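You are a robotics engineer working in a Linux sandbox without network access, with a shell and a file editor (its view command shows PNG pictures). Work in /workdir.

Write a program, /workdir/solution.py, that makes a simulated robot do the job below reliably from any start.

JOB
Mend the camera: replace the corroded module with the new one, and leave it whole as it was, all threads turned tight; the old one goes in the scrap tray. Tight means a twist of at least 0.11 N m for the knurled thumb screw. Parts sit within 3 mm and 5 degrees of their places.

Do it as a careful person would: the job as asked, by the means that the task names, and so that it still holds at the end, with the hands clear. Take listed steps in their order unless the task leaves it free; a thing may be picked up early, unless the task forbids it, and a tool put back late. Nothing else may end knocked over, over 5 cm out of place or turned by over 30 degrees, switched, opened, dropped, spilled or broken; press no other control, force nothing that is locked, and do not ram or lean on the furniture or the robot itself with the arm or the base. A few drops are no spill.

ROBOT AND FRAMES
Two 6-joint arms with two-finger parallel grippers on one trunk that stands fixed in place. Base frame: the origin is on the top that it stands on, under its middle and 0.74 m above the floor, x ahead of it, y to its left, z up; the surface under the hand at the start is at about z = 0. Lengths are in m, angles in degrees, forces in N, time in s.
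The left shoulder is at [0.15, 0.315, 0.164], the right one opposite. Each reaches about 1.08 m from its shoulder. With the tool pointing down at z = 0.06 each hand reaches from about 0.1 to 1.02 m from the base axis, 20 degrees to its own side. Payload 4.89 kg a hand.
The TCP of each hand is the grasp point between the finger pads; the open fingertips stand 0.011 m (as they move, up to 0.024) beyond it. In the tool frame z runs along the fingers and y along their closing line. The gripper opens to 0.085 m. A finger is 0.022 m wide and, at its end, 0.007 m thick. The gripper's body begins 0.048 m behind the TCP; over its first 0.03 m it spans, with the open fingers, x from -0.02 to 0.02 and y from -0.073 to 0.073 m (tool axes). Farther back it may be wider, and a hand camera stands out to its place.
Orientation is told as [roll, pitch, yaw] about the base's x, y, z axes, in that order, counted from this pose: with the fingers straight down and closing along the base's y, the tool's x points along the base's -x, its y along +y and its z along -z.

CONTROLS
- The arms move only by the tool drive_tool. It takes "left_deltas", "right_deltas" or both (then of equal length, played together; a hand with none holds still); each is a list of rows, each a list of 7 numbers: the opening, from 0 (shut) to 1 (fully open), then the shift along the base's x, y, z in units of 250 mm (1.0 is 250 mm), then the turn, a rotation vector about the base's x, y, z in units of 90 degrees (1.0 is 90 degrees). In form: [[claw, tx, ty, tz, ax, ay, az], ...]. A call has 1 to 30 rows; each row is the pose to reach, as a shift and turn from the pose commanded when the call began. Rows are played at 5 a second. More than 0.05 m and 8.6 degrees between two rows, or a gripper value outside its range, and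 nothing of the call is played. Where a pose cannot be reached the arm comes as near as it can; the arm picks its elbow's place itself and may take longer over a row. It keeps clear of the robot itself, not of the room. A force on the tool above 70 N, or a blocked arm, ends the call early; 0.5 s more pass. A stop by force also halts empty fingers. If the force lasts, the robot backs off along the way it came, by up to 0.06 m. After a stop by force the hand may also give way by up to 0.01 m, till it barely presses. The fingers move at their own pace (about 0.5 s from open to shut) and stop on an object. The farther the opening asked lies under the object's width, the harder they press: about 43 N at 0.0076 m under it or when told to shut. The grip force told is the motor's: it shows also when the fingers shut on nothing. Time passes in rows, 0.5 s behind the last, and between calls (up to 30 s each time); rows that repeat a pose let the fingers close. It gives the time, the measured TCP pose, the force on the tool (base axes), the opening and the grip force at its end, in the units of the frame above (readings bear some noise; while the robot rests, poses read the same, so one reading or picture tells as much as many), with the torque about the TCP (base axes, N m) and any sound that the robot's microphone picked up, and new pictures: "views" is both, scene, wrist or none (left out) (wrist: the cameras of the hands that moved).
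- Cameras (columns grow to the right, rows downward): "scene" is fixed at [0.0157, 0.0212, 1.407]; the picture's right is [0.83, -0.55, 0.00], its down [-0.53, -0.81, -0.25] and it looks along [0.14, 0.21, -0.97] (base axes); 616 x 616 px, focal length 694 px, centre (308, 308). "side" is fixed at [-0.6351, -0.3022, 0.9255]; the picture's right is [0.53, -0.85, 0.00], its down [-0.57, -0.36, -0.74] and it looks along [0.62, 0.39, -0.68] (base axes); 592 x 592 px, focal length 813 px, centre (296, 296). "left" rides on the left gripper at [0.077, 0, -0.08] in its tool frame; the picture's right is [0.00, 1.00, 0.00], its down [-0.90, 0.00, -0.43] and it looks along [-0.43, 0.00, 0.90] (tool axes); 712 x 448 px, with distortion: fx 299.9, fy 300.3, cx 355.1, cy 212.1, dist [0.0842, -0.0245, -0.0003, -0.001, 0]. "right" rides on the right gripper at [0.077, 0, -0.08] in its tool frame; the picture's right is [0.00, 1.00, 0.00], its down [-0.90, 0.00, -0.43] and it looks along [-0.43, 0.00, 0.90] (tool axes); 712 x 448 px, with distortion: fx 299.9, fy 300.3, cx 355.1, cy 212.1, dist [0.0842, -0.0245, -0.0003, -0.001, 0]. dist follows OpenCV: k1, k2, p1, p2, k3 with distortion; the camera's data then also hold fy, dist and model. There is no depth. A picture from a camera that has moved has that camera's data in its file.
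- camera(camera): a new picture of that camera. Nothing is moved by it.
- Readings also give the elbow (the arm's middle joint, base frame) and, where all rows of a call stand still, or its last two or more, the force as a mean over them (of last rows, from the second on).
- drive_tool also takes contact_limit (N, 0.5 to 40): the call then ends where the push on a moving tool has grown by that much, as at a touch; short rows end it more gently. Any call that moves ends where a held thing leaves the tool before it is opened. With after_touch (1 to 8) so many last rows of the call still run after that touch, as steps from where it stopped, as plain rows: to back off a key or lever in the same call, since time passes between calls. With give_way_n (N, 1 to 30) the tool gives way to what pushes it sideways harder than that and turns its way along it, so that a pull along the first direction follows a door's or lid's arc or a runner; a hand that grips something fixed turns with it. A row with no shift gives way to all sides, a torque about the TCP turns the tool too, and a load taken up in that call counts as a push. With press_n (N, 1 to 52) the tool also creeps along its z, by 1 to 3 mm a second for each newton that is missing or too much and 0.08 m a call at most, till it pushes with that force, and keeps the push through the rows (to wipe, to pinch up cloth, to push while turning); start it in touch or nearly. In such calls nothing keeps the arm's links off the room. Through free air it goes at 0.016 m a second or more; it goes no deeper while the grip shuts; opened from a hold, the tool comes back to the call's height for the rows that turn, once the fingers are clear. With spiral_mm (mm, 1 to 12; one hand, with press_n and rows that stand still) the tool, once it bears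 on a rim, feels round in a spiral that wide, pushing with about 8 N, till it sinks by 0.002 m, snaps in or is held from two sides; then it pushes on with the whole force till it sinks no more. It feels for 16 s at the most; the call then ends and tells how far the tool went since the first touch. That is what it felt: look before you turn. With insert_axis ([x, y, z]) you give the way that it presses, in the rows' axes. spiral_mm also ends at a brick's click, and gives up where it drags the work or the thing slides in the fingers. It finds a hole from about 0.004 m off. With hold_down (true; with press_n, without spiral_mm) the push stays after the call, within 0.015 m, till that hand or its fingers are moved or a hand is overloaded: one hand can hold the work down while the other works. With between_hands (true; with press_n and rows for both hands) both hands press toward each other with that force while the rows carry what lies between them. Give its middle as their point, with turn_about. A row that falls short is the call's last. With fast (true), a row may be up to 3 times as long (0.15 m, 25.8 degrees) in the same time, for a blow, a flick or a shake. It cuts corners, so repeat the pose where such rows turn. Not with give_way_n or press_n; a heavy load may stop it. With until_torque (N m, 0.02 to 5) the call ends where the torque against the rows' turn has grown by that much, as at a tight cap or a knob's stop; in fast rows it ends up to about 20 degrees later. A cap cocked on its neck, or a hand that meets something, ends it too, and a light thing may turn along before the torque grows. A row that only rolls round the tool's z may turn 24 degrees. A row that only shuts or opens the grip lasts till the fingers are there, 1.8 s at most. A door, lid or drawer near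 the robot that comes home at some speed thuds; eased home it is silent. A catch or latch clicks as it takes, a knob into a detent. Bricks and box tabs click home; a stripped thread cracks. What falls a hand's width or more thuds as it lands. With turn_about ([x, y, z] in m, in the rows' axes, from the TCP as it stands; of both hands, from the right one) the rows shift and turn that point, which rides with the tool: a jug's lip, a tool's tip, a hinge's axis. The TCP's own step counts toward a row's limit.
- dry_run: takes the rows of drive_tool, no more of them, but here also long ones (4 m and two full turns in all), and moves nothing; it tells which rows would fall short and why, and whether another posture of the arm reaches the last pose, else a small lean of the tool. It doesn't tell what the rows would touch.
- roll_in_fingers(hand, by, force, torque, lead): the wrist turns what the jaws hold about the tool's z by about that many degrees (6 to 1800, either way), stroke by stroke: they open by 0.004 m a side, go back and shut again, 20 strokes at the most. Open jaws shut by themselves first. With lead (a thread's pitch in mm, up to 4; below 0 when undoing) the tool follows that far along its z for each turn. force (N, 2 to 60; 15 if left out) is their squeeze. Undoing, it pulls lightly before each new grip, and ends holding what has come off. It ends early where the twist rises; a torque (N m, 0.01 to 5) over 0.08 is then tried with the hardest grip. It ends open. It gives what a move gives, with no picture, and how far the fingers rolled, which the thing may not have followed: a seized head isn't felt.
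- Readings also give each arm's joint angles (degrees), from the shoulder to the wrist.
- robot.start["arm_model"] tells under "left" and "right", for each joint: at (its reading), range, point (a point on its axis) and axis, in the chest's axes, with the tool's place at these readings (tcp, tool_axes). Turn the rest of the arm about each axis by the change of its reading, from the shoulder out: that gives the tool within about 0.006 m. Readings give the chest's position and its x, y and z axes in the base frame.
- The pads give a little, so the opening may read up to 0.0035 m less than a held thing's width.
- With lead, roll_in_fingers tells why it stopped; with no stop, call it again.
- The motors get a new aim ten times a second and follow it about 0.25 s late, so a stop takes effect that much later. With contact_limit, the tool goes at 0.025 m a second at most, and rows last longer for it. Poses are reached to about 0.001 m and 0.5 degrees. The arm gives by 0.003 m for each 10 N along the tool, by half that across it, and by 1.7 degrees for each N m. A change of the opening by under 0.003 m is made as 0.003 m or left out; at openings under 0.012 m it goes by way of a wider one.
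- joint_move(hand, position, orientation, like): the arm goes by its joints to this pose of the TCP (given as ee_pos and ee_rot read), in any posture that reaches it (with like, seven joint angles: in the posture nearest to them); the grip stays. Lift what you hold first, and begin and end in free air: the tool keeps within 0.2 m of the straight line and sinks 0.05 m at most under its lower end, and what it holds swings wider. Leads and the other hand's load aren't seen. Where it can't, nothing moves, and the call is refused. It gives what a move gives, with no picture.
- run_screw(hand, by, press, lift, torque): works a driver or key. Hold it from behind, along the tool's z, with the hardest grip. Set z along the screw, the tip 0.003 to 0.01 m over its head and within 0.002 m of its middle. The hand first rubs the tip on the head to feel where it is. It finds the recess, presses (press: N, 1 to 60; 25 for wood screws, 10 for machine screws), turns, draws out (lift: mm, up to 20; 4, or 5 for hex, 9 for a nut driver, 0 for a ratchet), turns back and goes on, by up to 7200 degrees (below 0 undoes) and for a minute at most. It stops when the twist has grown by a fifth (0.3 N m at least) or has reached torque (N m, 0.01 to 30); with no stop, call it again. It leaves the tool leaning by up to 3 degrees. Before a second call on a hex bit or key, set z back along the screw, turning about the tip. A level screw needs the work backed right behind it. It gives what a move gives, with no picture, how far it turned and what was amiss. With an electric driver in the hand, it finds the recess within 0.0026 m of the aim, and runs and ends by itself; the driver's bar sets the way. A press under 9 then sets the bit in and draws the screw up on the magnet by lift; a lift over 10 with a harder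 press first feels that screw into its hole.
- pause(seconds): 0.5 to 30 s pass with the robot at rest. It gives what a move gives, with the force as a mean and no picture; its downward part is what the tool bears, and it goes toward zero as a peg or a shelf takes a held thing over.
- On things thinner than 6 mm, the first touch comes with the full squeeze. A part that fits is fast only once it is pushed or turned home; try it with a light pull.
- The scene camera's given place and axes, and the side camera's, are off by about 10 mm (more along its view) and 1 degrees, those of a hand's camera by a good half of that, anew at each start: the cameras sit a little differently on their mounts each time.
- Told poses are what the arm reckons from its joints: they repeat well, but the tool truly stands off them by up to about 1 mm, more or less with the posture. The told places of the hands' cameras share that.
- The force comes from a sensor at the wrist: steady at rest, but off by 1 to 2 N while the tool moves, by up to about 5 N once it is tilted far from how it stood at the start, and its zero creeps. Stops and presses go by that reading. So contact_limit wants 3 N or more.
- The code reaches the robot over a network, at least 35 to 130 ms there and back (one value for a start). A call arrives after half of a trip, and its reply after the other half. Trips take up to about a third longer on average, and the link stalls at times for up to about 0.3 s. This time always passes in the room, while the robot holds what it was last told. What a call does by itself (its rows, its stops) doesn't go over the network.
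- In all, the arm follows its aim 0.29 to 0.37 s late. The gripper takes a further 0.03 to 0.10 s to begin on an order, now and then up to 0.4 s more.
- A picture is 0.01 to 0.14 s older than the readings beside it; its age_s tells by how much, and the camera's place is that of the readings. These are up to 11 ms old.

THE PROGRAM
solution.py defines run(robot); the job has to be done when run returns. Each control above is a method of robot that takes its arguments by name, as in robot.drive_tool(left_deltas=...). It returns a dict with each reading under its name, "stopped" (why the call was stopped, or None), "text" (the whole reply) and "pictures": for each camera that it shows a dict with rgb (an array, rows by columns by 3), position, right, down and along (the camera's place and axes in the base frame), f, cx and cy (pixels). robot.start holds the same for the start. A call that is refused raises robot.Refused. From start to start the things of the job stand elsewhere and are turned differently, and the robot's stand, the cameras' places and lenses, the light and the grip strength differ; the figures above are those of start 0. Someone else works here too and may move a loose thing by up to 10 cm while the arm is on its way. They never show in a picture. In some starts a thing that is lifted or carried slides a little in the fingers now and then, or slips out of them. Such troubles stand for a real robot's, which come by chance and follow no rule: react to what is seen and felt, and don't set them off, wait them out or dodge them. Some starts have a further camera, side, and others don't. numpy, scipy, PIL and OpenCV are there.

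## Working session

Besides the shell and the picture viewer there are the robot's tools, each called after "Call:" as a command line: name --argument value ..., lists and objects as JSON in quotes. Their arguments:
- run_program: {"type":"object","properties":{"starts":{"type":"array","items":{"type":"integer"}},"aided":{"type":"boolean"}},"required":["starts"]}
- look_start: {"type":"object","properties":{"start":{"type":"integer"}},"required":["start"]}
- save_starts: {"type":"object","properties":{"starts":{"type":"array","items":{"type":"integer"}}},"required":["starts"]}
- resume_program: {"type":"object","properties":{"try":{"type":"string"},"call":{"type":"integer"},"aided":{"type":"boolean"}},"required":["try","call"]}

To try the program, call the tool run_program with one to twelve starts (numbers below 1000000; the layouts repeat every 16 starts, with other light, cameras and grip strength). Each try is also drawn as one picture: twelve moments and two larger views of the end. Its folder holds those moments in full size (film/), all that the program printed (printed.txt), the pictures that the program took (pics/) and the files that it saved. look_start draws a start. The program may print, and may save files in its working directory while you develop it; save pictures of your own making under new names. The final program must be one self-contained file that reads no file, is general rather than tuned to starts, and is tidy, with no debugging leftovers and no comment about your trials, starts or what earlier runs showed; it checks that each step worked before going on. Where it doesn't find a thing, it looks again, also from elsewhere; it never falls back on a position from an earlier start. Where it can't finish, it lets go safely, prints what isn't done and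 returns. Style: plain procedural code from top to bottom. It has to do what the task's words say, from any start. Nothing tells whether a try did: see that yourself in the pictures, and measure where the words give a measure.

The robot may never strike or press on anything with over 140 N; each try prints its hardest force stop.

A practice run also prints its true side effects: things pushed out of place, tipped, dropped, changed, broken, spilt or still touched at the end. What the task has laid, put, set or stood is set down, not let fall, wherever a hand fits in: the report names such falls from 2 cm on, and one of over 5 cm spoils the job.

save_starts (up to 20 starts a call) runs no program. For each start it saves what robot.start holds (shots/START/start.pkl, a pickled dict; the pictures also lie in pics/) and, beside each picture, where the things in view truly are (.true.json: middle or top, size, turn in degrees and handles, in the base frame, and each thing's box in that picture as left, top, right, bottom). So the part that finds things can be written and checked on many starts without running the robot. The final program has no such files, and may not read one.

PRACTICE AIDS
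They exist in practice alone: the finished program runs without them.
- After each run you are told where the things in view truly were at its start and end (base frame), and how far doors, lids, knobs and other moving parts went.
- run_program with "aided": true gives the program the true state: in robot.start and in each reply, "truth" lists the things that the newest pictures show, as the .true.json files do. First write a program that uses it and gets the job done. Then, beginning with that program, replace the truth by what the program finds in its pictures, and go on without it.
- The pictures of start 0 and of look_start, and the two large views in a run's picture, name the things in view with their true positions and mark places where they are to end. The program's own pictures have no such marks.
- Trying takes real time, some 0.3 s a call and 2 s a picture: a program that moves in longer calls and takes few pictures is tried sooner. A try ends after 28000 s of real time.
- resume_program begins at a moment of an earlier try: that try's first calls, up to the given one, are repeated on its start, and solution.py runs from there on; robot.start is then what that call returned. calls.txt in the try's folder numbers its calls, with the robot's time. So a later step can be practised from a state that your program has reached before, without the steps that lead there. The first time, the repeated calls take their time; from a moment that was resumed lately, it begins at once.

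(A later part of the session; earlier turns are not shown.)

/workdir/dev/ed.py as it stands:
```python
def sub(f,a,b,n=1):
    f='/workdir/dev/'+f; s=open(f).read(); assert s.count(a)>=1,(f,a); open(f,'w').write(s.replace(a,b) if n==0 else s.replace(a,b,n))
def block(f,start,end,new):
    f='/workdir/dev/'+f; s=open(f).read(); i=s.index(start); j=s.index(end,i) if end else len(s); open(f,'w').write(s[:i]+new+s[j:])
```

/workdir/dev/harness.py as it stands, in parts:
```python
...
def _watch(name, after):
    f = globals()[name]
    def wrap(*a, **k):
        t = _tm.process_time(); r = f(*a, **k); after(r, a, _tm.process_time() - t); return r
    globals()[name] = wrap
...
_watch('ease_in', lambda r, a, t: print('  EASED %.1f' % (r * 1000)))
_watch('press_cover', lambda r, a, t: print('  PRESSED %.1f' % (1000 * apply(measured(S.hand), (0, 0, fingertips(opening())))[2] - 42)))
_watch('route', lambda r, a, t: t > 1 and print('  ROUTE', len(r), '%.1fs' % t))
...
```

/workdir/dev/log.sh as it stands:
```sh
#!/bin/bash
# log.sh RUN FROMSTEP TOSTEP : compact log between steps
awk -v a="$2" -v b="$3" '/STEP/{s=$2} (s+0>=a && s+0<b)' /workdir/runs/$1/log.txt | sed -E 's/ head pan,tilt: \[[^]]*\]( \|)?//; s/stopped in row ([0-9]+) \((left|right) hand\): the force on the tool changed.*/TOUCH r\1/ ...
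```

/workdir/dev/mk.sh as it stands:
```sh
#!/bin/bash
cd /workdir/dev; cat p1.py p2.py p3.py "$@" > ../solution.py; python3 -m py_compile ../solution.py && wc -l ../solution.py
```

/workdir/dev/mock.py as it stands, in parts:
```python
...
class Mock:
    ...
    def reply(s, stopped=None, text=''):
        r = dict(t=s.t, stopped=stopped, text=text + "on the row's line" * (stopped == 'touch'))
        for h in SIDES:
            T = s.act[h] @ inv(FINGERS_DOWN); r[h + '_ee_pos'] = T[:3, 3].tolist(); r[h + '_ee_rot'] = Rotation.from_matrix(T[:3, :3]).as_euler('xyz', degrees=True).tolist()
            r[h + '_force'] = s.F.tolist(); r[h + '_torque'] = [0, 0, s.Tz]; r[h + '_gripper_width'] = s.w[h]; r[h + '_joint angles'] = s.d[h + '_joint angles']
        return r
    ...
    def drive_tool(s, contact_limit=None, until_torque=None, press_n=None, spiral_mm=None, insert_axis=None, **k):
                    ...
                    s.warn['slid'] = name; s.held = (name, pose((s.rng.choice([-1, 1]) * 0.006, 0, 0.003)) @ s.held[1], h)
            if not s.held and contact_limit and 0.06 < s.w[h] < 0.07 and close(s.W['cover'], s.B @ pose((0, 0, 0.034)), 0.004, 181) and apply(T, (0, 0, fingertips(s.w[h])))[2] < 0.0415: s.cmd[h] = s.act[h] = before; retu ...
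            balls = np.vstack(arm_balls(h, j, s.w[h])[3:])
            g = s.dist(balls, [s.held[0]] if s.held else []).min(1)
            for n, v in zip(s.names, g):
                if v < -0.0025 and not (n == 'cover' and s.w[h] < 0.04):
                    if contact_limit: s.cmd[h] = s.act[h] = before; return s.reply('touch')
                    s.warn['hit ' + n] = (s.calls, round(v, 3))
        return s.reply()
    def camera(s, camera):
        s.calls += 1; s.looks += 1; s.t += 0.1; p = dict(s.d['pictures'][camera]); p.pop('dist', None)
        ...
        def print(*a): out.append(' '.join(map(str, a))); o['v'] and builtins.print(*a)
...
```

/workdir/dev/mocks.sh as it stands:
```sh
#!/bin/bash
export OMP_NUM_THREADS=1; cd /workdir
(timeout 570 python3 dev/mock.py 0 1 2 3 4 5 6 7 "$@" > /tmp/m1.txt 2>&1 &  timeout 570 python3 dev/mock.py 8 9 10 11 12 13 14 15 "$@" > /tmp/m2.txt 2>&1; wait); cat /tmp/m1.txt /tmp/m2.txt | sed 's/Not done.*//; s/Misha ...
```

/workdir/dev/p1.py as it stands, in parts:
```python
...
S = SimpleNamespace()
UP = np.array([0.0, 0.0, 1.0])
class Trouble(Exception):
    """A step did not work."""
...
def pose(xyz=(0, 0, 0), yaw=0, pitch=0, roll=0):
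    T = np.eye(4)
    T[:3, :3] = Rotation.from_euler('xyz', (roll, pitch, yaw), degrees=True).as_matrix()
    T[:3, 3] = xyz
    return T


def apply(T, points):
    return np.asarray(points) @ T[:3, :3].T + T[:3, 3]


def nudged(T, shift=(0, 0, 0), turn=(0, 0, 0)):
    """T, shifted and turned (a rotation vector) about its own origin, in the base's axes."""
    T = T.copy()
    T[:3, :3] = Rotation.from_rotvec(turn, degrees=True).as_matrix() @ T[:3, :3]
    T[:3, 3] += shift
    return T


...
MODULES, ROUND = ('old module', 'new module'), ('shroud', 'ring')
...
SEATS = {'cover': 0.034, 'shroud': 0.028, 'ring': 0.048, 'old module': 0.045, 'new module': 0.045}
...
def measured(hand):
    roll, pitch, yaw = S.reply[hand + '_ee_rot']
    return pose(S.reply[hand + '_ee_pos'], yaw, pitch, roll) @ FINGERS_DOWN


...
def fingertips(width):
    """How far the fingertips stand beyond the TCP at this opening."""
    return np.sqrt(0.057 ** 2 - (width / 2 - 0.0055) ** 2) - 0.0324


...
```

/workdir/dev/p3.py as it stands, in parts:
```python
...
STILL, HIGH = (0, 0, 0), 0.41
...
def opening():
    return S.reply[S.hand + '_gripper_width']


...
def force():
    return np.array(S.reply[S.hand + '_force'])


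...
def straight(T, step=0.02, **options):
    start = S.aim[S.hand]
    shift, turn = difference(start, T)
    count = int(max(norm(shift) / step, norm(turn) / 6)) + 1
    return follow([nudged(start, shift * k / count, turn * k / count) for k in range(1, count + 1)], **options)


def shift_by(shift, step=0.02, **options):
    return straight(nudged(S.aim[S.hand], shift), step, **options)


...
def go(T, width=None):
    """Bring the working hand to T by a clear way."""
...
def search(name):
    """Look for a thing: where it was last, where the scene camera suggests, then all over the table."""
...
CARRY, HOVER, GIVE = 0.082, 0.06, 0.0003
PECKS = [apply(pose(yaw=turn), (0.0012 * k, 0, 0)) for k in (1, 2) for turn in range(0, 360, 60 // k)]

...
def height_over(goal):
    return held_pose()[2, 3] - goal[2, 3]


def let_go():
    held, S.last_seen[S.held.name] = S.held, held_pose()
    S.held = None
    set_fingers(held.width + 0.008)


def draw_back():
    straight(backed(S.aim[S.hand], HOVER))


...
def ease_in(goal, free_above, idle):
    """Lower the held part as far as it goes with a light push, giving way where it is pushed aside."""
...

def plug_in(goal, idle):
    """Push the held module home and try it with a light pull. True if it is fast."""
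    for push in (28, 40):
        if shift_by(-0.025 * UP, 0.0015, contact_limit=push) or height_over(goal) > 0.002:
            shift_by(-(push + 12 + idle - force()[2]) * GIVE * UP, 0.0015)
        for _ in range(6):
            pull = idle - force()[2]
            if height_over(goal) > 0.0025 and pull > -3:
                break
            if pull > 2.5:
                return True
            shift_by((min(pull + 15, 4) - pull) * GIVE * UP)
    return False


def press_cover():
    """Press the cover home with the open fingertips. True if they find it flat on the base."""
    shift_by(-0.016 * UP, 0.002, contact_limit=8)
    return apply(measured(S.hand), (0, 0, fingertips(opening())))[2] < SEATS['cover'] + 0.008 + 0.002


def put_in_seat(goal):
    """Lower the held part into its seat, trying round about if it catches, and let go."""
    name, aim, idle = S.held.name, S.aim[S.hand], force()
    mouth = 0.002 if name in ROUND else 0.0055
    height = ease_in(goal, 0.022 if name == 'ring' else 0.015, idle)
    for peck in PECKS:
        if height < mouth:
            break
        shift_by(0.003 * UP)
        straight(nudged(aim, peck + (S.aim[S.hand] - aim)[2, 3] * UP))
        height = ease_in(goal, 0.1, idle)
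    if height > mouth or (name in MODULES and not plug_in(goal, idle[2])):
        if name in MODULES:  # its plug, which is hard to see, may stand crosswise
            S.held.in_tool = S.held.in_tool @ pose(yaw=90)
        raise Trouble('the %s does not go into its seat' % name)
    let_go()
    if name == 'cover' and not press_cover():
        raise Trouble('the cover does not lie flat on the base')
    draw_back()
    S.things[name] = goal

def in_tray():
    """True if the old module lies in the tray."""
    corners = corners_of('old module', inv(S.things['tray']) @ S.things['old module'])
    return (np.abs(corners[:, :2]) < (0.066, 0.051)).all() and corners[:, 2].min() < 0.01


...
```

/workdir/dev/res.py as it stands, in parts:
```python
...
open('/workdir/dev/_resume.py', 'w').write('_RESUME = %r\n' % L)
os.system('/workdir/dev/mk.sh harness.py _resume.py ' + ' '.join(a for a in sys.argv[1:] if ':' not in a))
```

```bash
cd /workdir; cat > /tmp/e.py <<'E'
exec(open('/workdir/dev/ed.py').read())
block('p3.py','def plug_in(goal, idle):','def in_tray():','''def plug_in(goal, idle):
    """Push the held module down step by step, giving way sideways, and ease off. Gives its height over the goal."""
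    for _ in range(25):
        load, height = force() - idle, height_over(goal)
        if 'snap' in S.reply['text'] or height < -0.001 or load[2] > (31 if height > 0.0048 else 45):
            break
        shift_by(load * (1, 1, 0) * GIVE / 3 - 0.0013 * UP)
    height = height_over(goal)
    shift_by(max((force() - idle)[2] - 4, 0) * GIVE * UP)
    return height


def is_fast(goal, idle):
    """Try the held module with a light pull."""
    for _ in range(8):
        pull = (idle - force())[2]
        if height_over(goal) > 0.0025:
            break
        if pull > 2.5:
            return True
        shift_by((min(pull + 15, 4) - pull) * GIVE * UP)
    return False


def press_cover():
    """Press the cover home with the open fingertips. True if they find it flat on the base."""
    for _ in range(3):
        shift_by(-0.008 * UP, 0.001, contact_limit=8)
    return apply(measured(S.hand), (0, 0, fingertips(opening())))[2] < SEATS['cover'] + 0.008 + 0.002


def put_in_seat(goal):
    """Lower the held part into its seat, trying round about if it catches, and let go."""
    name, aim, idle = S.held.name, S.aim[S.hand], force()
    mouth = 0.0055 if name == 'cover' else 0.002
    for k, peck in enumerate(1.5 * PECKS[:7] if name in MODULES else PECKS):
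        if k:
            shift_by(0.003 * UP)
            straight(nudged(aim, peck + (S.aim[S.hand] - aim)[2, 3] * UP))
        height = ease_in(goal, 0.1 if k else 0.022 if name == 'ring' else 0.015, idle)
        if name in MODULES and height < 0.0075:
            height = plug_in(goal, idle)
        if height < mouth:
            break
    if height > mouth or (name in MODULES and not is_fast(goal, idle)):
        if name in MODULES:  # its plug, which is hard to see, may stand crosswise
            S.held.in_tool = S.held.in_tool @ pose(yaw=90)
        raise Trouble('the %s does not go into its seat' % name)
    let_go()
    if name == 'cover' and not press_cover():
        raise Trouble('the cover does not lie flat on the base')
    draw_back()
    S.things[name] = goal


''')
sub('p3.py','''PECKS = [apply(pose(yaw=turn), (0.0012 * k, 0, 0)) for k in (1, 2) for turn in range(0, 360, 60 // k)]''',
'''PECKS = np.array([STILL] + [apply(pose(yaw=turn), (0.0012 * k, 0, 0)) for k in (1, 2) for turn in range(0, 360, 60 // k)])''')
E
python3 /tmp/e.py; F='s/put_in_seat>//; s/shift_part>//; s/\] \[[^]]*\] F/] F/'; for s in 39 41 43; do echo == $s; dev/log.sh 021_start$s 12 13 250 | sed -E "$F" | grep -A12 -m1 "lower>" | cut -c1-190; done
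```

```text
== 39
   c246 556 r lower>shift 8 [0.2237,-0.269,0.08] F [-0.4,0.1,-1.3] Tz -0.01 w 0.058 
   c247 558 r lower>shift 13 [0.2244,-0.2693,0.0687] F [1.5,-1.1,-1.7] Tz -0.13 w 0.058 TOUCH r8
   c248 559 r ease_in>shift 2 [0.2248,-0.269,0.0695] F [2.5,-1.0,-1.0] Tz 0.29 w 0.058 
   c249 560 r ease_in>shift 5 [0.2252,-0.2701,0.069] F [3.6,0.4,-3.1] Tz 0.11 w 0.0575 TOUCH r3
  EASED 4.1
   c250 562 r let_go>set_fingers 3 [0.2243,-0.2691,0.0688] F [0.0,0.4,0.3] Tz -0.03 w 0.0665 
   c251 563 r press_cover>shift 10 [0.224,-0.2692,0.0633] F [-0.5,0.1,0.0] Tz -0.02 w 0.0665 stopped in row 5: the force on the tool passed its limit at 70 N (the readings are from after the
  PRESSED 3.9
Mishap: the cover does not lie flat on the base
   c252 565 r recover>set_fingers 3 [0.224,-0.2692,0.0633] F [-0.1,0.3,0.1] Tz -0.02 w 0.0745 
   c253 567 r recover>shift 6 [0.2236,-0.2693,0.1503] F [-0.7,0.2,-0.5] Tz -0.01 w 0.0745 
   c254 568 r examine>look_at>go 2 [0.2264,-0.2716,0.16] F [-0.6,0.4,-0.2] Tz -0.03 w 0.0853 
  c255 pic v043 right ['examine','look_at']
== 41
   c272 576 r lower>shift 8 [0.2251,-0.2704,0.0803] F [0.1,0.3,-1.5] Tz 0.0 w 0.058 
   c273 579 r lower>shift 13 [0.2254,-0.2705,0.0677] F [0.1,0.2,-1.2] Tz 0.02 w 0.058 TOUCH r9
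   c274 580 r ease_in>shift 2 [0.2254,-0.2706,0.0673] F [0.2,0.2,-1.1] Tz 0.04 w 0.058 
   c275 581 r ease_in>shift 5 [0.2255,-0.2705,0.0674] F [0.2,0.2,-0.2] Tz 0.05 w 0.058 TOUCH r3
  EASED 2.8
   c276 582 r let_go>set_fingers 3 [0.2255,-0.2705,0.0673] F [0.3,0.0,0.0] Tz 0.02 w 0.0664 
   c277 584 r press_cover>shift 10 [0.2252,-0.2703,0.0593] F [0.4,0.8,1.1] Tz 0.0 w 0.0664 TOUCH r8
  PRESSED -0.1
   c278 586 r draw_back>straight 4 [0.225,-0.2702,0.1191] F [0.0,0.1,-0.6] Tz -0.02 w 0.0664 
  c279 pic v045 right ['bring','shift_part']
  FIT cover like 0.95 [ 224.4 -269.4   34. ] z([0. 0. 1.]) y-45.0 moved [-0.4  0.9  0. ] [0.  0.  0.1] err [-0.6  0.6 -0.5] truth [0.225,-0.27,0.062] yaw -45.0 tilt 0
== 43
   c392 748 l lower>shift 8 [0.224,0.2696,0.0799] F [0.1,-0.1,-1.4] Tz 0.02 w 0.058 
   c393 750 l lower>shift 13 [0.2238,0.2698,0.0656] F [0.5,0.0,-1.2] Tz 0.02 w 0.058 TOUCH r10
  EASED 0.7
   c394 752 l let_go>set_fingers 3 [0.2237,0.2698,0.0652] F [0.4,0.1,0.2] Tz 0.03 w 0.0664 
   c395 754 l press_cover>shift 10 [0.2239,0.2696,0.0588] F [-0.5,0.6,1.5] Tz 0.01 w 0.0664 TOUCH r7
  PRESSED -0.6
   c396 756 l draw_back>straight 5 [0.2237,0.2695,0.1187] F [0.3,0.0,-0.2] Tz 0.01 w 0.0664 
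  c397 pic v054 left ['bring','shift_part']
  FIT cover like 0.96 [224.5 269.8  34. ] z([0. 0. 1.]) y-135.2 moved [0.6 0.2 0. ] [ 0.   0.  -0.2] err [-0.5 -0.2 -0.5] truth [0.225,0.27,0.062] yaw -135.0 tilt 0
```

```bash
cd /workdir; cat > /tmp/e.py <<'E'
exec(open('/workdir/dev/ed.py').read())
block('p3.py','def press_cover():','def put_in_seat(goal):','''def press_cover():
    """Press the cover home with the open fingertips. True if they find it flat on the base."""
    for push in (8, 16):
        shift_by(-0.014 * UP, 0.001, contact_limit=push)
        if apply(measured(S.hand), (0, 0, fingertips(opening())))[2] < SEATS['cover'] + 0.008 + 0.002:
            return True
    return False


''')
sub('mock.py',"        return s.reply()\n    def camera","        return s.reply(None, 'snap' * bool(s.held and s.held[0] == 'new module' and abs(s.W['new module'][2, 3] - 0.045) < 1e-4 and s.F[2] > 0))\n    def camera")
sub('harness.py',"_watch('press_cover'","_watch('plug_in', lambda r, a, t: print('  PLUGGED %.1f' % (r * 1000)))\n_watch('press_cover'")
E
python3 /tmp/e.py; W=170 dev/mocks.sh
```

```text
0 OK t=664 calls=336 looks=39 cpu=19 new:l65 new:l7 
1 OK t=638 calls=335 looks=43 cpu=22 new:r90 new:r45 new:r7 
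2 OK t=733 calls=366 looks=46 cpu=23 new:l55 new:l7 
3 OK t=667 calls=339 looks=43 cpu=26 new:r90e new:r45 new:r7 
4 OK t=645 calls=324 looks=39 cpu=24 new:r60 new:r7 
5 OK t=646 calls=331 looks=39 cpu=17 new:r40 new:r7 
6 OK t=659 calls=338 looks=39 cpu=17 new:r45 new:r7 
7 OK t=656 calls=336 looks=43 cpu=20 new:r75 new:r45 new:r7 
8 OK t=645 calls=331 looks=39 cpu=20 new:r45 new:r7 
9 OK t=690 calls=349 looks=51 cpu=26 new:r55 new:r14 
10 OK t=655 calls=335 looks=43 cpu=22 new:r90e new:r60 new:r7 
11 OK t=664 calls=341 looks=43 cpu=27 new:l90 new:l40 new:l7 
12 OK t=642 calls=323 looks=39 cpu=22 new:l60 new:l7 
13 OK t=654 calls=332 looks=43 cpu=20 new:l55 new:l7 
14 OK t=657 calls=331 looks=39 cpu=18 new:r60 new:r7 
15 OK t=925 calls=458 looks=54 cpu=43 new:l75 new:l75 new:r60 new:r7 
```

```bash
cd /workdir; dev/mk.sh harness.py
```

```text
1804 ../solution.py
```

Call:
run_program --starts '[63,48,50,51,52,53,54,55,56,57,60,62]' --aided true

```text
start 63: the program ran to its end; ended at 1091 s after 457 calls; force stops 1, the hardest at 70 N; side effects: none; picture: runs/025_start63/film.png
truly, at the start (base frame, m): infrared lamp ring middle [0.032, -0.15, 0.053], turned 90.0 degrees; lens shroud middle [0.032, -0.15, 0.046], turned 90.0 degrees; dome cover middle [0.032, -0.15, 0.062], turned 90.0 degrees; new module middle [-0.063, 0.101, 0.015], turned 125.0 degrees; knurled thumb screw middle [0.032, -0.212, 0.043], turned 90.0 degrees; knurled thumb screw middle [0.032, -0.088, 0.043], turned 90.0 degrees; corroded module middle [0.032, -0.15, 0.045], turned 90.0 degrees; scrap top [0.206, -0.02, 0.004], turned 63.0 degrees
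truly, at the end (base frame, m): infrared lamp ring middle [0.031, -0.15, 0.055], turned 75.0 degrees; lens shroud middle [0.032, -0.15, 0.046], turned 168.0 degrees; dome cover middle [0.032, -0.15, 0.062], turned 90.0 degrees; new module middle [0.032, -0.15, 0.047], turned -90.0 degrees; knurled thumb screw middle [0.032, -0.212, 0.047], turned -170.0 degrees; knurled thumb screw middle [0.072, -0.027, 0.008], turned -22.0 degrees; corroded module middle [0.207, -0.019, 0.025], turned 60.0 degrees; scrap top [0.206, -0.02, 0.004], turned 63.0 degrees; scrap tray middle [0.206, -0.02, 0.013], turned 63.0 degrees; leaflet middle [-0.27, -0.062, 0.133], turned 101.0 degrees
Mishap: the right arm was held up on its way
Mishap: the cover does not lie flat on the base
Mishap: the cover slipped out of the fingers
Mishap: the cover slipped out of the fingers
Mishap: the cover slipped out of the fingers
Mishap: the cover slipped out of the fingers
Mishap: the cover slipped out of the fingers
Stopped: the cover slipped out of the fingers. Not done: fit the cover; tighten a thumb screw; tighten a thumb screw.

start 48: the program ran to its end; ended at 811 s after 385 calls; force stops 0; side effects: none; picture: runs/025_start48/film.png
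truly, at the start (base frame, m): infrared lamp ring middle [0.154, 0.199, 0.053], turned -135.0 degrees; lens shroud middle [0.154, 0.199, 0.046], turned -135.0 degrees; dome cover middle [0.154, 0.199, 0.062], turned -135.0 degrees; new module middle [0.107, 0.282, 0.015], turned -72.0 degrees; knurled thumb screw middle [0.198, 0.243, 0.043], turned -135.0 degrees; knurled thumb screw middle [0.11, 0.156, 0.043], turned -135.0 degrees; corroded module middle [0.154, 0.199, 0.045], turned -135.0 degrees; scrap top [0.06, -0.107, 0.004], turned -136.0 degrees; leaflet middle [0.41, -0.006, 0.133], turned -128.0 degrees
truly, at the end (base frame, m): infrared lamp ring middle [0.154, 0.199, 0.053], turned -138.0 degrees; lens shroud middle [0.154, 0.199, 0.046], turned -135.0 degrees; dome cover middle [0.153, 0.199, 0.062], turned -135.0 degrees; new module middle [0.154, 0.2, 0.045], turned -137.0 degrees; knurled thumb screw middle [0.198, 0.243, 0.043], turned -3.0 degrees; knurled thumb screw middle [0.11, 0.156, 0.043], turned -36.0 degrees; corroded module middle [0.061, -0.106, 0.025], turned 105.0 degrees; scrap top [0.06, -0.107, 0.004], turned -136.0 degrees; leaflet middle [0.41, -0.006, 0.133], turned -128.0 degrees; scrap tray middle [0.06, -0.107, 0.013], turned -136.0 degrees
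Thumb screw tightened to 0.20 N m.
Thumb screw tightened to 0.17 N m.
The camera is mended.

start 50: the program ran to its end; ended at 1248 s after 683 calls; force stops 0; side effects: none; picture: runs/025_start50/film.png
truly, at the start (base frame, m): infrared lamp ring middle [0.118, 0.2, 0.053], turned -90.0 degrees; lens shroud middle [0.118, 0.2, 0.046], turned -90.0 degrees; dome cover middle [0.118, 0.2, 0.062], turned -90.0 degrees; new module middle [-0.049, 0.156, 0.015], turned -163.0 degrees; knurled thumb screw middle [0.118, 0.262, 0.043], turned -90.0 degrees; knurled thumb screw middle [0.118, 0.138, 0.043], turned -90.0 degrees; corroded module middle [0.118, 0.2, 0.045], turned -90.0 degrees; scrap top [0.221, -0.018, 0.004], turned -16.0 degrees; leaflet middle [0.354, 0.315, 0.133], turned -70.0 degrees
truly, at the end (base frame, m): infrared lamp ring middle [0.118, 0.2, 0.053], turned -90.0 degrees; lens shroud middle [0.118, 0.2, 0.046], turned -90.0 degrees; dome cover middle [0.118, 0.2, 0.062], turned -90.0 degrees; new module middle [0.118, 0.2, 0.045], turned -90.0 degrees; knurled thumb screw middle [0.118, 0.262, 0.043], turned 12.0 degrees; knurled thumb screw middle [0.118, 0.138, 0.043], turned 35.0 degrees; corroded module middle [0.222, -0.019, 0.025], turned -150.0 degrees; scrap top [0.221, -0.018, 0.004], turned -16.0 degrees; leaflet middle [0.354, 0.315, 0.133], turned -70.0 degrees; scrap tray middle [0.221, -0.018, 0.013], turned -16.0 degrees
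Mishap: the new module does not go into its seat
Mishap: the new module does not go into its seat
Mishap: the new module does not go into its seat
Thumb screw tightened to 0.19 N m.
Thumb screw tightened to 0.17 N m.
The camera is mended.

start 51: the program ran to its end; ended at 836 s after 379 calls; force stops 0; side effects: none; picture: runs/025_start51/film.png
truly, at the start (base frame, m): infrared lamp ring middle [0.225, -0.27, 0.053], turned -45.0 degrees; lens shroud middle [0.225, -0.27, 0.046], turned -45.0 degrees; dome cover middle [0.225, -0.27, 0.062], turned -45.0 degrees; new module middle [0.185, -0.408, 0.015], turned -97.0 degrees; knurled thumb screw middle [0.181, -0.226, 0.043], turned -45.0 degrees; knurled thumb screw middle [0.269, -0.314, 0.043], turned -45.0 degrees; corroded module middle [0.225, -0.27, 0.045], turned -45.0 degrees; scrap top [0.517, -0.373, 0.004], turned -78.0 degrees; leaflet middle [0.327, -0.007, 0.133], turned -49.0 degrees; scrap tray middle [0.517, -0.373, 0.013], turned -78.0 degrees
truly, at the end (base frame, m): infrared lamp ring middle [0.225, -0.271, 0.053], turned -46.0 degrees; lens shroud middle [0.224, -0.27, 0.046], turned -45.0 degrees; dome cover middle [0.224, -0.27, 0.062], turned -45.0 degrees; new module middle [0.225, -0.27, 0.045], turned -45.0 degrees; knurled thumb screw middle [0.181, -0.226, 0.043], turned 89.0 degrees; knurled thumb screw middle [0.269, -0.314, 0.043], turned 79.0 degrees; corroded module middle [0.517, -0.372, 0.025], turned -15.0 degrees; scrap top [0.518, -0.373, 0.004], turned -78.0 degrees; leaflet middle [0.327, -0.007, 0.133], turned -49.0 degrees; scrap tray middle [0.518, -0.373, 0.013], turned -78.0 degrees
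Thumb screw tightened to 0.23 N m.
Thumb screw tightened to 0.24 N m.
The camera is mended.

start 52: the program ran to its end; ended at 876 s after 384 calls; force stops 0; side effects: none; picture: runs/025_start52/film.png
truly, at the start (base frame, m): infrared lamp ring middle [0.225, -0.27, 0.053], turned -45.0 degrees; lens shroud middle [0.225, -0.27, 0.046], turned -45.0 degrees; dome cover middle [0.225, -0.27, 0.062], turned -45.0 degrees; new module middle [0.356, -0.221, 0.015], turned 115.0 degrees; knurled thumb screw middle [0.181, -0.226, 0.043], turned -45.0 degrees; knurled thumb screw middle [0.269, -0.314, 0.043], turned -45.0 degrees; corroded module middle [0.225, -0.27, 0.045], turned -45.0 degrees; scrap top [0.462, -0.394, 0.004], turned -26.0 degrees; leaflet middle [0.469, -0.037, 0.133], turned -50.0 degrees; scrap tray middle [0.462, -0.394, 0.013], turned -26.0 degrees
truly, at the end (base frame, m): infrared lamp ring middle [0.225, -0.27, 0.053], turned -45.0 degrees; lens shroud middle [0.225, -0.27, 0.046], turned -44.0 degrees; dome cover middle [0.224, -0.27, 0.062], turned -45.0 degrees; new module middle [0.225, -0.27, 0.045], turned -45.0 degrees; knurled thumb screw middle [0.181, -0.226, 0.043], turned 37.0 degrees; knurled thumb screw middle [0.269, -0.314, 0.043], turned -15.0 degrees; corroded module middle [0.464, -0.393, 0.025], turned -105.0 degrees; scrap top [0.462, -0.394, 0.004], turned -26.0 degrees; leaflet middle [0.469, -0.037, 0.133], turned -50.0 degrees; scrap tray middle [0.462, -0.394, 0.013], turned -26.0 degrees
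Mishap: the cover slipped out of the fingers
Mishap: the cover is stuck
Thumb screw tightened to 0.20 N m.
Thumb screw tightened to 0.19 N m.
The camera is mended.

start 53: the program ran to its end; ended at 738 s after 337 calls; force stops 0; side effects: none; picture: runs/025_start53/film.png
truly, at the start (base frame, m): infrared lamp ring middle [0.26, -0.306, 0.053], turned -45.0 degrees; lens shroud middle [0.26, -0.306, 0.046], turned -45.0 degrees; dome cover middle [0.26, -0.306, 0.062], turned -45.0 degrees; new module middle [0.151, -0.5, 0.015], turned -62.0 degrees; knurled thumb screw middle [0.216, -0.262, 0.043], turned -45.0 degrees; knurled thumb screw middle [0.304, -0.349, 0.043], turned -45.0 degrees; corroded module middle [0.26, -0.306, 0.045], turned -45.0 degrees; scrap top [0.506, -0.405, 0.004], turned -111.0 degrees; leaflet middle [0.468, -0.042, 0.133], turned -44.0 degrees
truly, at the end (base frame, m): infrared lamp ring middle [0.26, -0.306, 0.053], turned -45.0 degrees; lens shroud middle [0.26, -0.306, 0.046], turned -45.0 degrees; dome cover middle [0.261, -0.305, 0.062], turned -45.0 degrees; new module middle [0.26, -0.306, 0.045], turned -45.0 degrees; knurled thumb screw middle [0.216, -0.262, 0.043], turned 144.0 degrees; knurled thumb screw middle [0.304, -0.349, 0.043], turned 81.0 degrees; corroded module middle [0.505, -0.407, 0.025], turned -45.0 degrees; scrap top [0.506, -0.405, 0.004], turned -111.0 degrees; leaflet middle [0.468, -0.042, 0.133], turned -44.0 degrees; scrap tray middle [0.506, -0.405, 0.013], turned -111.0 degrees
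Thumb screw tightened to 0.21 N m.
Thumb screw tightened to 0.19 N m.
The camera is mended.

start 54: the program ran to its end; ended at 748 s after 337 calls; force stops 0; side effects: none; picture: runs/025_start54/film.png
truly, at the start (base frame, m): infrared lamp ring middle [0.26, -0.306, 0.053], turned -45.0 degrees; lens shroud middle [0.26, -0.306, 0.046], turned -45.0 degrees; dome cover middle [0.26, -0.306, 0.062], turned -45.0 degrees; new module middle [0.248, -0.494, 0.015], turned -58.0 degrees; knurled thumb screw middle [0.216, -0.262, 0.043], turned -45.0 degrees; knurled thumb screw middle [0.304, -0.349, 0.043], turned -45.0 degrees; corroded module middle [0.26, -0.306, 0.045], turned -45.0 degrees; scrap top [0.571, -0.441, 0.004], turned -77.0 degrees; leaflet middle [0.35, 0.017, 0.133], turned -45.0 degrees
truly, at the end (base frame, m): infrared lamp ring middle [0.26, -0.306, 0.054], turned -45.0 degrees; lens shroud middle [0.26, -0.306, 0.046], turned -45.0 degrees; dome cover middle [0.26, -0.306, 0.062], turned -45.0 degrees; new module middle [0.26, -0.306, 0.046], turned 135.0 degrees; knurled thumb screw middle [0.216, -0.262, 0.043], turned 152.0 degrees; knurled thumb screw middle [0.304, -0.349, 0.043], turned 84.0 degrees; corroded module middle [0.57, -0.441, 0.025], turned -75.0 degrees; scrap top [0.571, -0.441, 0.004], turned -77.0 degrees; leaflet middle [0.35, 0.017, 0.133], turned -45.0 degrees; scrap tray middle [0.571, -0.441, 0.013], turned -77.0 degrees
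Thumb screw tightened to 0.20 N m.
Thumb screw tightened to 0.17 N m.
The camera is mended.

start 55: the program ran to its end; ended at 1477 s after 774 calls; force stops 0; side effects: none; picture: runs/025_start55/film.png
truly, at the start (base frame, m): infrared lamp ring middle [0.225, -0.27, 0.053], turned -45.0 degrees; lens shroud middle [0.225, -0.27, 0.046], turned -45.0 degrees; dome cover middle [0.225, -0.27, 0.062], turned -45.0 degrees; new module middle [0.176, -0.393, 0.015], turned -48.0 degrees; knurled thumb screw middle [0.181, -0.226, 0.043], turned -45.0 degrees; knurled thumb screw middle [0.269, -0.314, 0.043], turned -45.0 degrees; corroded module middle [0.225, -0.27, 0.045], turned -45.0 degrees; scrap top [0.45, -0.314, 0.004], turned -51.0 degrees; leaflet middle [0.518, -0.085, 0.133], turned -48.0 degrees; scrap tray middle [0.45, -0.314, 0.013], turned -51.0 degrees
truly, at the end (base frame, m): infrared lamp ring middle [0.226, -0.269, 0.054], turned -42.0 degrees; lens shroud middle [0.225, -0.27, 0.046], turned -29.0 degrees; dome cover middle [0.225, -0.27, 0.062], turned -45.0 degrees; new module middle [0.225, -0.27, 0.046], turned 136.0 degrees; knurled thumb screw middle [0.181, -0.226, 0.043], turned 115.0 degrees; knurled thumb screw middle [0.269, -0.314, 0.043], turned -157.0 degrees; corroded module middle [0.451, -0.313, 0.025], turned -15.0 degrees; scrap top [0.45, -0.314, 0.004], turned -51.0 degrees; scrap tray middle [0.45, -0.314, 0.013], turned -51.0 degrees; leaflet middle [0.518, -0.085, 0.133], turned -48.0 degrees
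Mishap: the new module slipped out of the fingers
Mishap: the new module does not go into its seat
Mishap: the new module slipped out of the fingers
Mishap: the new module does not go into its seat
Mishap: the cover does not lie flat on the base
Mishap: the cover is stuck
Thumb screw tightened to 0.18 N m.
Thumb screw tightened to 0.21 N m.
The camera is mended.

start 56: the program ran to its end; ended at 958 s after 490 calls; force stops 0; side effects: none; picture: runs/025_start56/film.png
truly, at the start (base frame, m): infrared lamp ring middle [0.19, -0.235, 0.053], turned -45.0 degrees; lens shroud middle [0.19, -0.235, 0.046], turned -45.0 degrees; dome cover middle [0.19, -0.235, 0.062], turned -45.0 degrees; new module middle [0.162, -0.467, 0.015], turned 56.0 degrees; knurled thumb screw middle [0.146, -0.191, 0.043], turned -45.0 degrees; knurled thumb screw middle [0.233, -0.279, 0.043], turned -45.0 degrees; corroded module middle [0.19, -0.235, 0.045], turned -45.0 degrees; scrap top [0.464, -0.325, 0.004], turned -44.0 degrees; leaflet middle [0.448, 0.015, 0.133], turned -61.0 degrees; scrap tray middle [0.464, -0.325, 0.013], turned -44.0 degrees
truly, at the end (base frame, m): infrared lamp ring middle [0.19, -0.234, 0.053], turned -45.0 degrees; lens shroud middle [0.19, -0.235, 0.046], turned -44.0 degrees; dome cover middle [0.19, -0.235, 0.062], turned -45.0 degrees; new module middle [0.19, -0.235, 0.045], turned -45.0 degrees; knurled thumb screw middle [0.146, -0.191, 0.043], turned 77.0 degrees; knurled thumb screw middle [0.233, -0.279, 0.043], turned 92.0 degrees; corroded module middle [0.464, -0.324, 0.025], turned -75.0 degrees; scrap top [0.464, -0.325, 0.004], turned -44.0 degrees; leaflet middle [0.448, 0.015, 0.133], turned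 -61.0 degrees; scrap tray middle [0.464, -0.325, 0.013], turned -44.0 degrees
Mishap: the hand was held up while lifting the new module
Mishap: the new module does not go into its seat
Thumb screw tightened to 0.18 N m.
Thumb screw tightened to 0.17 N m.
The camera is mended.

start 57: the program ran to its end; ended at 921 s after 416 calls; force stops 0; side effects: none; picture: runs/025_start57/film.png
truly, at the start (base frame, m): infrared lamp ring middle [0.225, -0.27, 0.053], turned -45.0 degrees; lens shroud middle [0.225, -0.27, 0.046], turned -45.0 degrees; dome cover middle [0.225, -0.27, 0.062], turned -45.0 degrees; new module middle [0.331, -0.218, 0.015], turned -75.0 degrees; knurled thumb screw middle [0.181, -0.226, 0.043], turned -45.0 degrees; knurled thumb screw middle [0.269, -0.314, 0.043], turned -45.0 degrees; corroded module middle [0.225, -0.27, 0.045], turned -45.0 degrees; scrap top [0.462, -0.384, 0.004], turned 38.0 degrees; leaflet middle [0.398, -0.024, 0.133], turned -49.0 degrees; scrap tray middle [0.462, -0.384, 0.013], turned 38.0 degrees
truly, at the end (base frame, m): infrared lamp ring middle [0.225, -0.27, 0.053], turned -45.0 degrees; lens shroud middle [0.225, -0.27, 0.046], turned -44.0 degrees; dome cover middle [0.225, -0.27, 0.062], turned -45.0 degrees; new module middle [0.225, -0.27, 0.045], turned -45.0 degrees; knurled thumb screw middle [0.181, -0.226, 0.043], turned 78.0 degrees; knurled thumb screw middle [0.269, -0.314, 0.043], turned 91.0 degrees; corroded module middle [0.462, -0.384, 0.025], turned -43.0 degrees; scrap top [0.462, -0.384, 0.004], turned 38.0 degrees; leaflet middle [0.398, -0.024, 0.133], turned -49.0 degrees; scrap tray middle [0.462, -0.384, 0.013], turned 38.0 degrees
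Mishap: the old module slipped out of the fingers
Mishap: the fingers missed the shroud
Thumb screw tightened to 0.17 N m.
Thumb screw tightened to 0.21 N m.
The camera is mended.

start 60: the program ran to its end; ended at 923 s after 474 calls; force stops 0; side effects: none; picture: runs/025_start60/film.png
truly, at the start (base frame, m): infrared lamp ring middle [0.225, 0.27, 0.053], turned -135.0 degrees; lens shroud middle [0.225, 0.27, 0.046], turned -135.0 degrees; dome cover middle [0.225, 0.27, 0.062], turned -135.0 degrees; new module middle [0.224, 0.431, 0.015], turned 75.0 degrees; knurled thumb screw middle [0.269, 0.314, 0.043], turned -135.0 degrees; knurled thumb screw middle [0.181, 0.226, 0.043], turned -135.0 degrees; corroded module middle [0.225, 0.27, 0.045], turned -135.0 degrees; scrap top [0.142, 0.04, 0.004], turned -36.0 degrees; leaflet middle [0.536, 0.087, 0.133], turned -129.0 degrees; scrap tray middle [0.142, 0.04, 0.013], turned -36.0 degrees
truly, at the end (base frame, m): infrared lamp ring middle [0.225, 0.27, 0.053], turned -134.0 degrees; lens shroud middle [0.225, 0.27, 0.046], turned -135.0 degrees; dome cover middle [0.225, 0.27, 0.062], turned -135.0 degrees; new module middle [0.225, 0.27, 0.045], turned -134.0 degrees; knurled thumb screw middle [0.269, 0.314, 0.043], turned 13.0 degrees; knurled thumb screw middle [0.181, 0.226, 0.043], turned -23.0 degrees; corroded module middle [0.141, 0.04, 0.025], turned -135.0 degrees; scrap top [0.142, 0.04, 0.004], turned -36.0 degrees; scrap tray middle [0.142, 0.04, 0.013], turned -36.0 degrees; leaflet middle [0.536, 0.087, 0.133], turned -129.0 degrees
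Mishap: the new module does not go into its seat
Thumb screw tightened to 0.24 N m.
Thumb screw tightened to 0.19 N m.
The camera is mended.

start 62: the program ran to its end; ended at 768 s after 361 calls; force stops 0; side effects: none; picture: runs/025_start62/film.png
truly, at the start (base frame, m): infrared lamp ring middle [0.19, -0.235, 0.053], turned -45.0 degrees; lens shroud middle [0.19, -0.235, 0.046], turned -45.0 degrees; dome cover middle [0.19, -0.235, 0.062], turned -45.0 degrees; new module middle [0.259, -0.35, 0.017], turned 115.0 degrees; knurled thumb screw middle [0.146, -0.191, 0.043], turned -45.0 degrees; knurled thumb screw middle [0.233, -0.279, 0.043], turned -45.0 degrees; corroded module middle [0.19, -0.235, 0.045], turned -45.0 degrees; scrap top [0.401, -0.342, 0.004], turned -44.0 degrees; leaflet middle [0.405, 0.018, 0.133], turned -51.0 degrees; scrap tray middle [0.401, -0.342, 0.013], turned -44.0 degrees
truly, at the end (base frame, m): infrared lamp ring middle [0.189, -0.235, 0.053], turned -45.0 degrees; lens shroud middle [0.189, -0.234, 0.046], turned -44.0 degrees; dome cover middle [0.189, -0.234, 0.062], turned -45.0 degrees; new module middle [0.19, -0.235, 0.045], turned -45.0 degrees; knurled thumb screw middle [0.146, -0.191, 0.043], turned 74.0 degrees; knurled thumb screw middle [0.233, -0.279, 0.043], turned 82.0 degrees; corroded module middle [0.401, -0.343, 0.025], turned -45.0 degrees; scrap top [0.401, -0.342, 0.004], turned -44.0 degrees; scrap tray middle [0.401, -0.342, 0.013], turned -44.0 degrees; leaflet middle [0.405, 0.018, 0.133], turned -51.0 degrees
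Thumb screw tightened to 0.17 N m.
Thumb screw tightened to 0.19 N m.
The camera is mended.
```

```bash
cd /workdir; cat > dev/plug.py <<'E'
import sys,re
for run in sys.argv[1:]:
    print('==',run); cur=[]
    for l in open('/workdir/runs/%s/log.txt'%run):
        m=re.search(r'(plug_in|is_fast)>shift_by>straight \d+ \[(.*?)\] \[.*?\] F \[(.*?)\]',l)
        if m:
            z=float(m[2].split(',')[2])*1000; f=[float(x) for x in m[3].split(',')]
            cur.append('%s%.1f/%.0f%s'%('^' if m[1]=='is_fast' else '',z-60,f[2],'!' if 'snap' in l else ''))
        elif "PLAN ('new module', 'seat')" in l and ' seat board' in l: print(' ',l.split(')')[1].split('board')[0]); seen=1
        elif 'EASED' in l and not cur: e=l.split()[1]
        elif 'PLUGGED' in l: print('    E%s'%e,' '.join(cur if len(cur)>12 or '!' in ''.join(cur) or '-v' in run else cur[:1]+cur[-3:]),'P'+l.split()[1]); cur=[]
        elif cur and ('let_go' in l or 'Mishap' in l): print('   ',' '.join(cur)); cur=[]
        if 'Mishap' in l and 'module' in l: print('  ',l.strip())
E
python3 dev/plug.py 025_start{63,54,55,48,51,52,53,57,62,50,56,60} | cut -c1-220
```

```text
== 025_start63
   right lean 0 w 0.03 seat 
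   right lean 0 w 0.03 seat 
    E5.1 6.2/3 6.2/6 6.2/10 6.1/15 5.8/18 5.7/21 1.8/12! 1.1/2 P0.7
    ^1.1/-3
== 025_start54
   right lean 7 w 0.03 seat 
    E4.4 6.0/3 6.0/7 5.5/11 5.4/12 3.2/10 2.3/11! 2.2/6 P0.7
    ^2.2/-4
== 025_start55
   right lean 7 w 0.03 seat 
   Mishap: the new module slipped out of the fingers
   right lean 7 w 0.03 seat 
    E6.1 7.4/3 7.3/31 7.2/34 7.2/5 P5.9
    E6.0 7.2/4 7.2/28 7.1/34 7.1/5 P5.8
    E5.7 7.0/4 7.0/30 6.9/34 6.9/8 P5.6
    E5.6 6.9/4 6.9/29 6.9/31 6.9/6 P5.6
    E5.7 7.0/4 6.9/30 6.8/34 6.6/6 P5.5
    E5.3 6.6/3 6.6/29 6.6/32 6.8/8 P5.3
    E5.3 6.6/3 6.5/27 6.5/32 6.7/5 P5.2
   Mishap: the new module does not go into its seat
   Mishap: the new module slipped out of the fingers
   right lean 7 w 0.03 seat 
    E6.1 7.6/4 7.5/30 7.3/33 7.4/7 P5.8
    E5.8 7.3/4 7.3/27 7.3/31 7.4/4 P5.8
    E5.9 7.4/3 7.3/30 7.2/33 7.2/7 P5.7
    E5.7 7.2/3 7.0/30 6.9/37 7.0/6 P5.4
    E5.5 7.0/3 6.9/28 6.8/33 6.9/4 P5.3
    E5.4 6.9/3 6.9/27 6.6/31 6.7/5 P5.1
    E5.2 6.7/2 6.6/28 6.5/33 6.5/8 P5.0
   Mishap: the new module does not go into its seat
   right lean 7 w 0.03 seat 
    E5.5 7.1/4 7.1/6 7.0/12 6.9/14 6.6/17 6.5/21 6.5/24 4.4/22 1.8/18! 1.8/5 P0.2
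    ^1.8/-5
== 025_start48
   left lean 7 w 0.03 seat 
    E4.7 6.3/4 6.3/6 6.1/9 5.3/10 4.8/13 4.8/15 1.6/11! 1.6/6 P0.0
    ^1.6/-4
== 025_start51
   right lean 7 w 0.03 seat 
    E4.8 6.5/4 6.5/6 6.5/13 6.4/15 6.1/17 6.0/21 6.0/24 1.9/17! 1.7/2 P0.2
    ^1.7/-1 ^1.7/-7
== 025_start52
   right lean 7 w 0.03 seat 
    E3.9 5.7/3 5.7/6 4.8/11 4.6/13 4.2/16 1.2/10! 1.1/4 P-0.6
    ^1.1/-3
== 025_start53
   right lean 7 w 0.03 seat 
    E4.9 6.8/4 6.8/8 6.8/9 6.4/14 6.2/18 6.2/22 6.1/25 2.5/14! 2.1/5 P0.6
    ^2.1/-1 ^2.1/-5
== 025_start57
   Mishap: the old module slipped out of the fingers
   right lean 14 w 0.03 seat 
    E5.2 7.2/2 7.2/4 7.2/11 7.1/14 7.0/17 7.0/20 6.8/26 3.2/16! 2.3/1 P1.2
    ^2.3/-6
== 025_start62
   right lean 7 w 0.03 seat 
    E5.0 6.7/5 6.7/8 6.6/14 6.3/15 6.2/19 6.2/22 4.7/22 4.6/24 1.9/21! 1.9/2 P0.2
    ^1.9/-1 ^1.9/-5
== 025_start50
   left lean 7 w 0.03 seat 
    E6.0 6.9/4 6.5/30 6.4/33 6.5/3 P5.5
    E5.4 6.3/4 6.2/30 5.8/32 5.9/6 P4.9
    E4.9 5.8/2 5.8/6 5.8/12 5.8/15 5.8/18 5.8/24 5.7/27 5.7/30 5.5/32 3.9/33 2.9/33 1.7/33 0.2/33 -0.6/33 -0.6/7 P-1.5
    ^0.4/-0 ^1.0/0 ^2.5/-0 ^4.3/-0
   Mishap: the new module does not go into its seat
   left lean 7 w 0.03 seat 
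   Mishap: the new module does not go into its seat
   left lean 7 w 0.03 seat 
    E5.8 7.9/4 7.8/30 7.7/34 7.7/8 P5.6
    E5.5 7.6/4 7.6/30 7.5/32 7.5/6 P5.4
    E5.5 7.6/2 7.5/30 7.4/33 7.4/8 P5.3
    E5.2 7.3/3 7.1/30 7.0/33 7.0/8 P4.9
    E4.8 6.9/4 6.9/7 6.9/14 6.9/16 6.8/19 6.8/25 6.8/29 6.7/30 6.5/33 5.6/33 3.7/34 2.7/34 1.3/34 0.3/34 0.3/8 P-1.8
    ^1.3/-0 ^2.0/-0 ^2.9/-0 ^5.0/-0
   Mishap: the new module does not go into its seat
   left lean 7 w 0.03 seat 
    E5.6 6.5/4 6.5/7 6.5/9 6.4/16 6.4/18 6.4/22 6.0/26 5.9/27 5.7/33 4.9/34 3.3/33 1.9/33 0.1/33 0.0/34 -0.3/39 -0.3/4 P-1.2
    ^-0.2/-2 ^-0.2/-5
   left lean 7 w 0.03 seat 
    E5.1 6.6/3 6.6/7 6.5/13 6.5/15 6.4/18 6.4/22 4.4/20 4.4/24 4.4/27 4.4/30 1.4/26! 1.5/3 P-0.1
    ^1.5/-3
== 025_start56
   Mishap: the hand was held up while lifting the new module
   right lean 14 w 0.03 seat 
    E6.1 7.7/4 7.5/29 7.5/32 7.6/6 P5.9
    E5.9 7.5/3 7.4/29 7.3/33 7.4/8 P5.7
    E5.6 7.2/4 7.0/31 6.9/33 7.0/8 P5.3
    E5.2 6.8/4 6.8/31 6.7/31 6.8/6 P5.1
    E5.1 6.7/4 6.6/30 6.7/32 6.8/6 P5.1
    E5.3 6.9/4 6.8/31 6.8/34 6.9/8 P5.2
    E5.0 6.6/4 6.6/30 6.6/32 6.7/5 P5.0
   Mishap: the new module does not go into its seat
   right lean 14 w 0.03 seat 
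    E4.9 7.4/4 7.4/7 7.3/13 7.0/15 6.0/16 6.0/20 3.2/14! 2.6/2 P0.7
    ^2.6/-4
== 025_start60
   left lean 7 w 0.03 seat 
    E6.3 7.9/4 7.6/31 7.3/33 7.4/8 P5.7
    E5.8 7.4/4 7.2/30 6.9/32 6.9/9 P5.3
    E5.3 6.8/5 6.7/30 6.4/33 6.4/8 P4.8
    E4.7 6.3/4 6.2/7 6.2/14 6.2/16 6.2/19 6.1/26 6.1/27 6.0/30 5.8/32 4.5/33 3.4/33 1.7/33 1.0/33 -0.7/34 -0.7/9 P-2.3
    ^0.2/1 ^1.4/1 ^3.1/0 ^4.0/0 ^4.9/1
   Mishap: the new module does not go into its seat
   left lean 7 w 0.03 seat 
    E5.0 7.2/4 7.2/8 6.9/13 6.8/15 6.4/17 6.4/22 4.1/17 2.3/16! 2.2/5 P0.1
    ^2.3/-4
```

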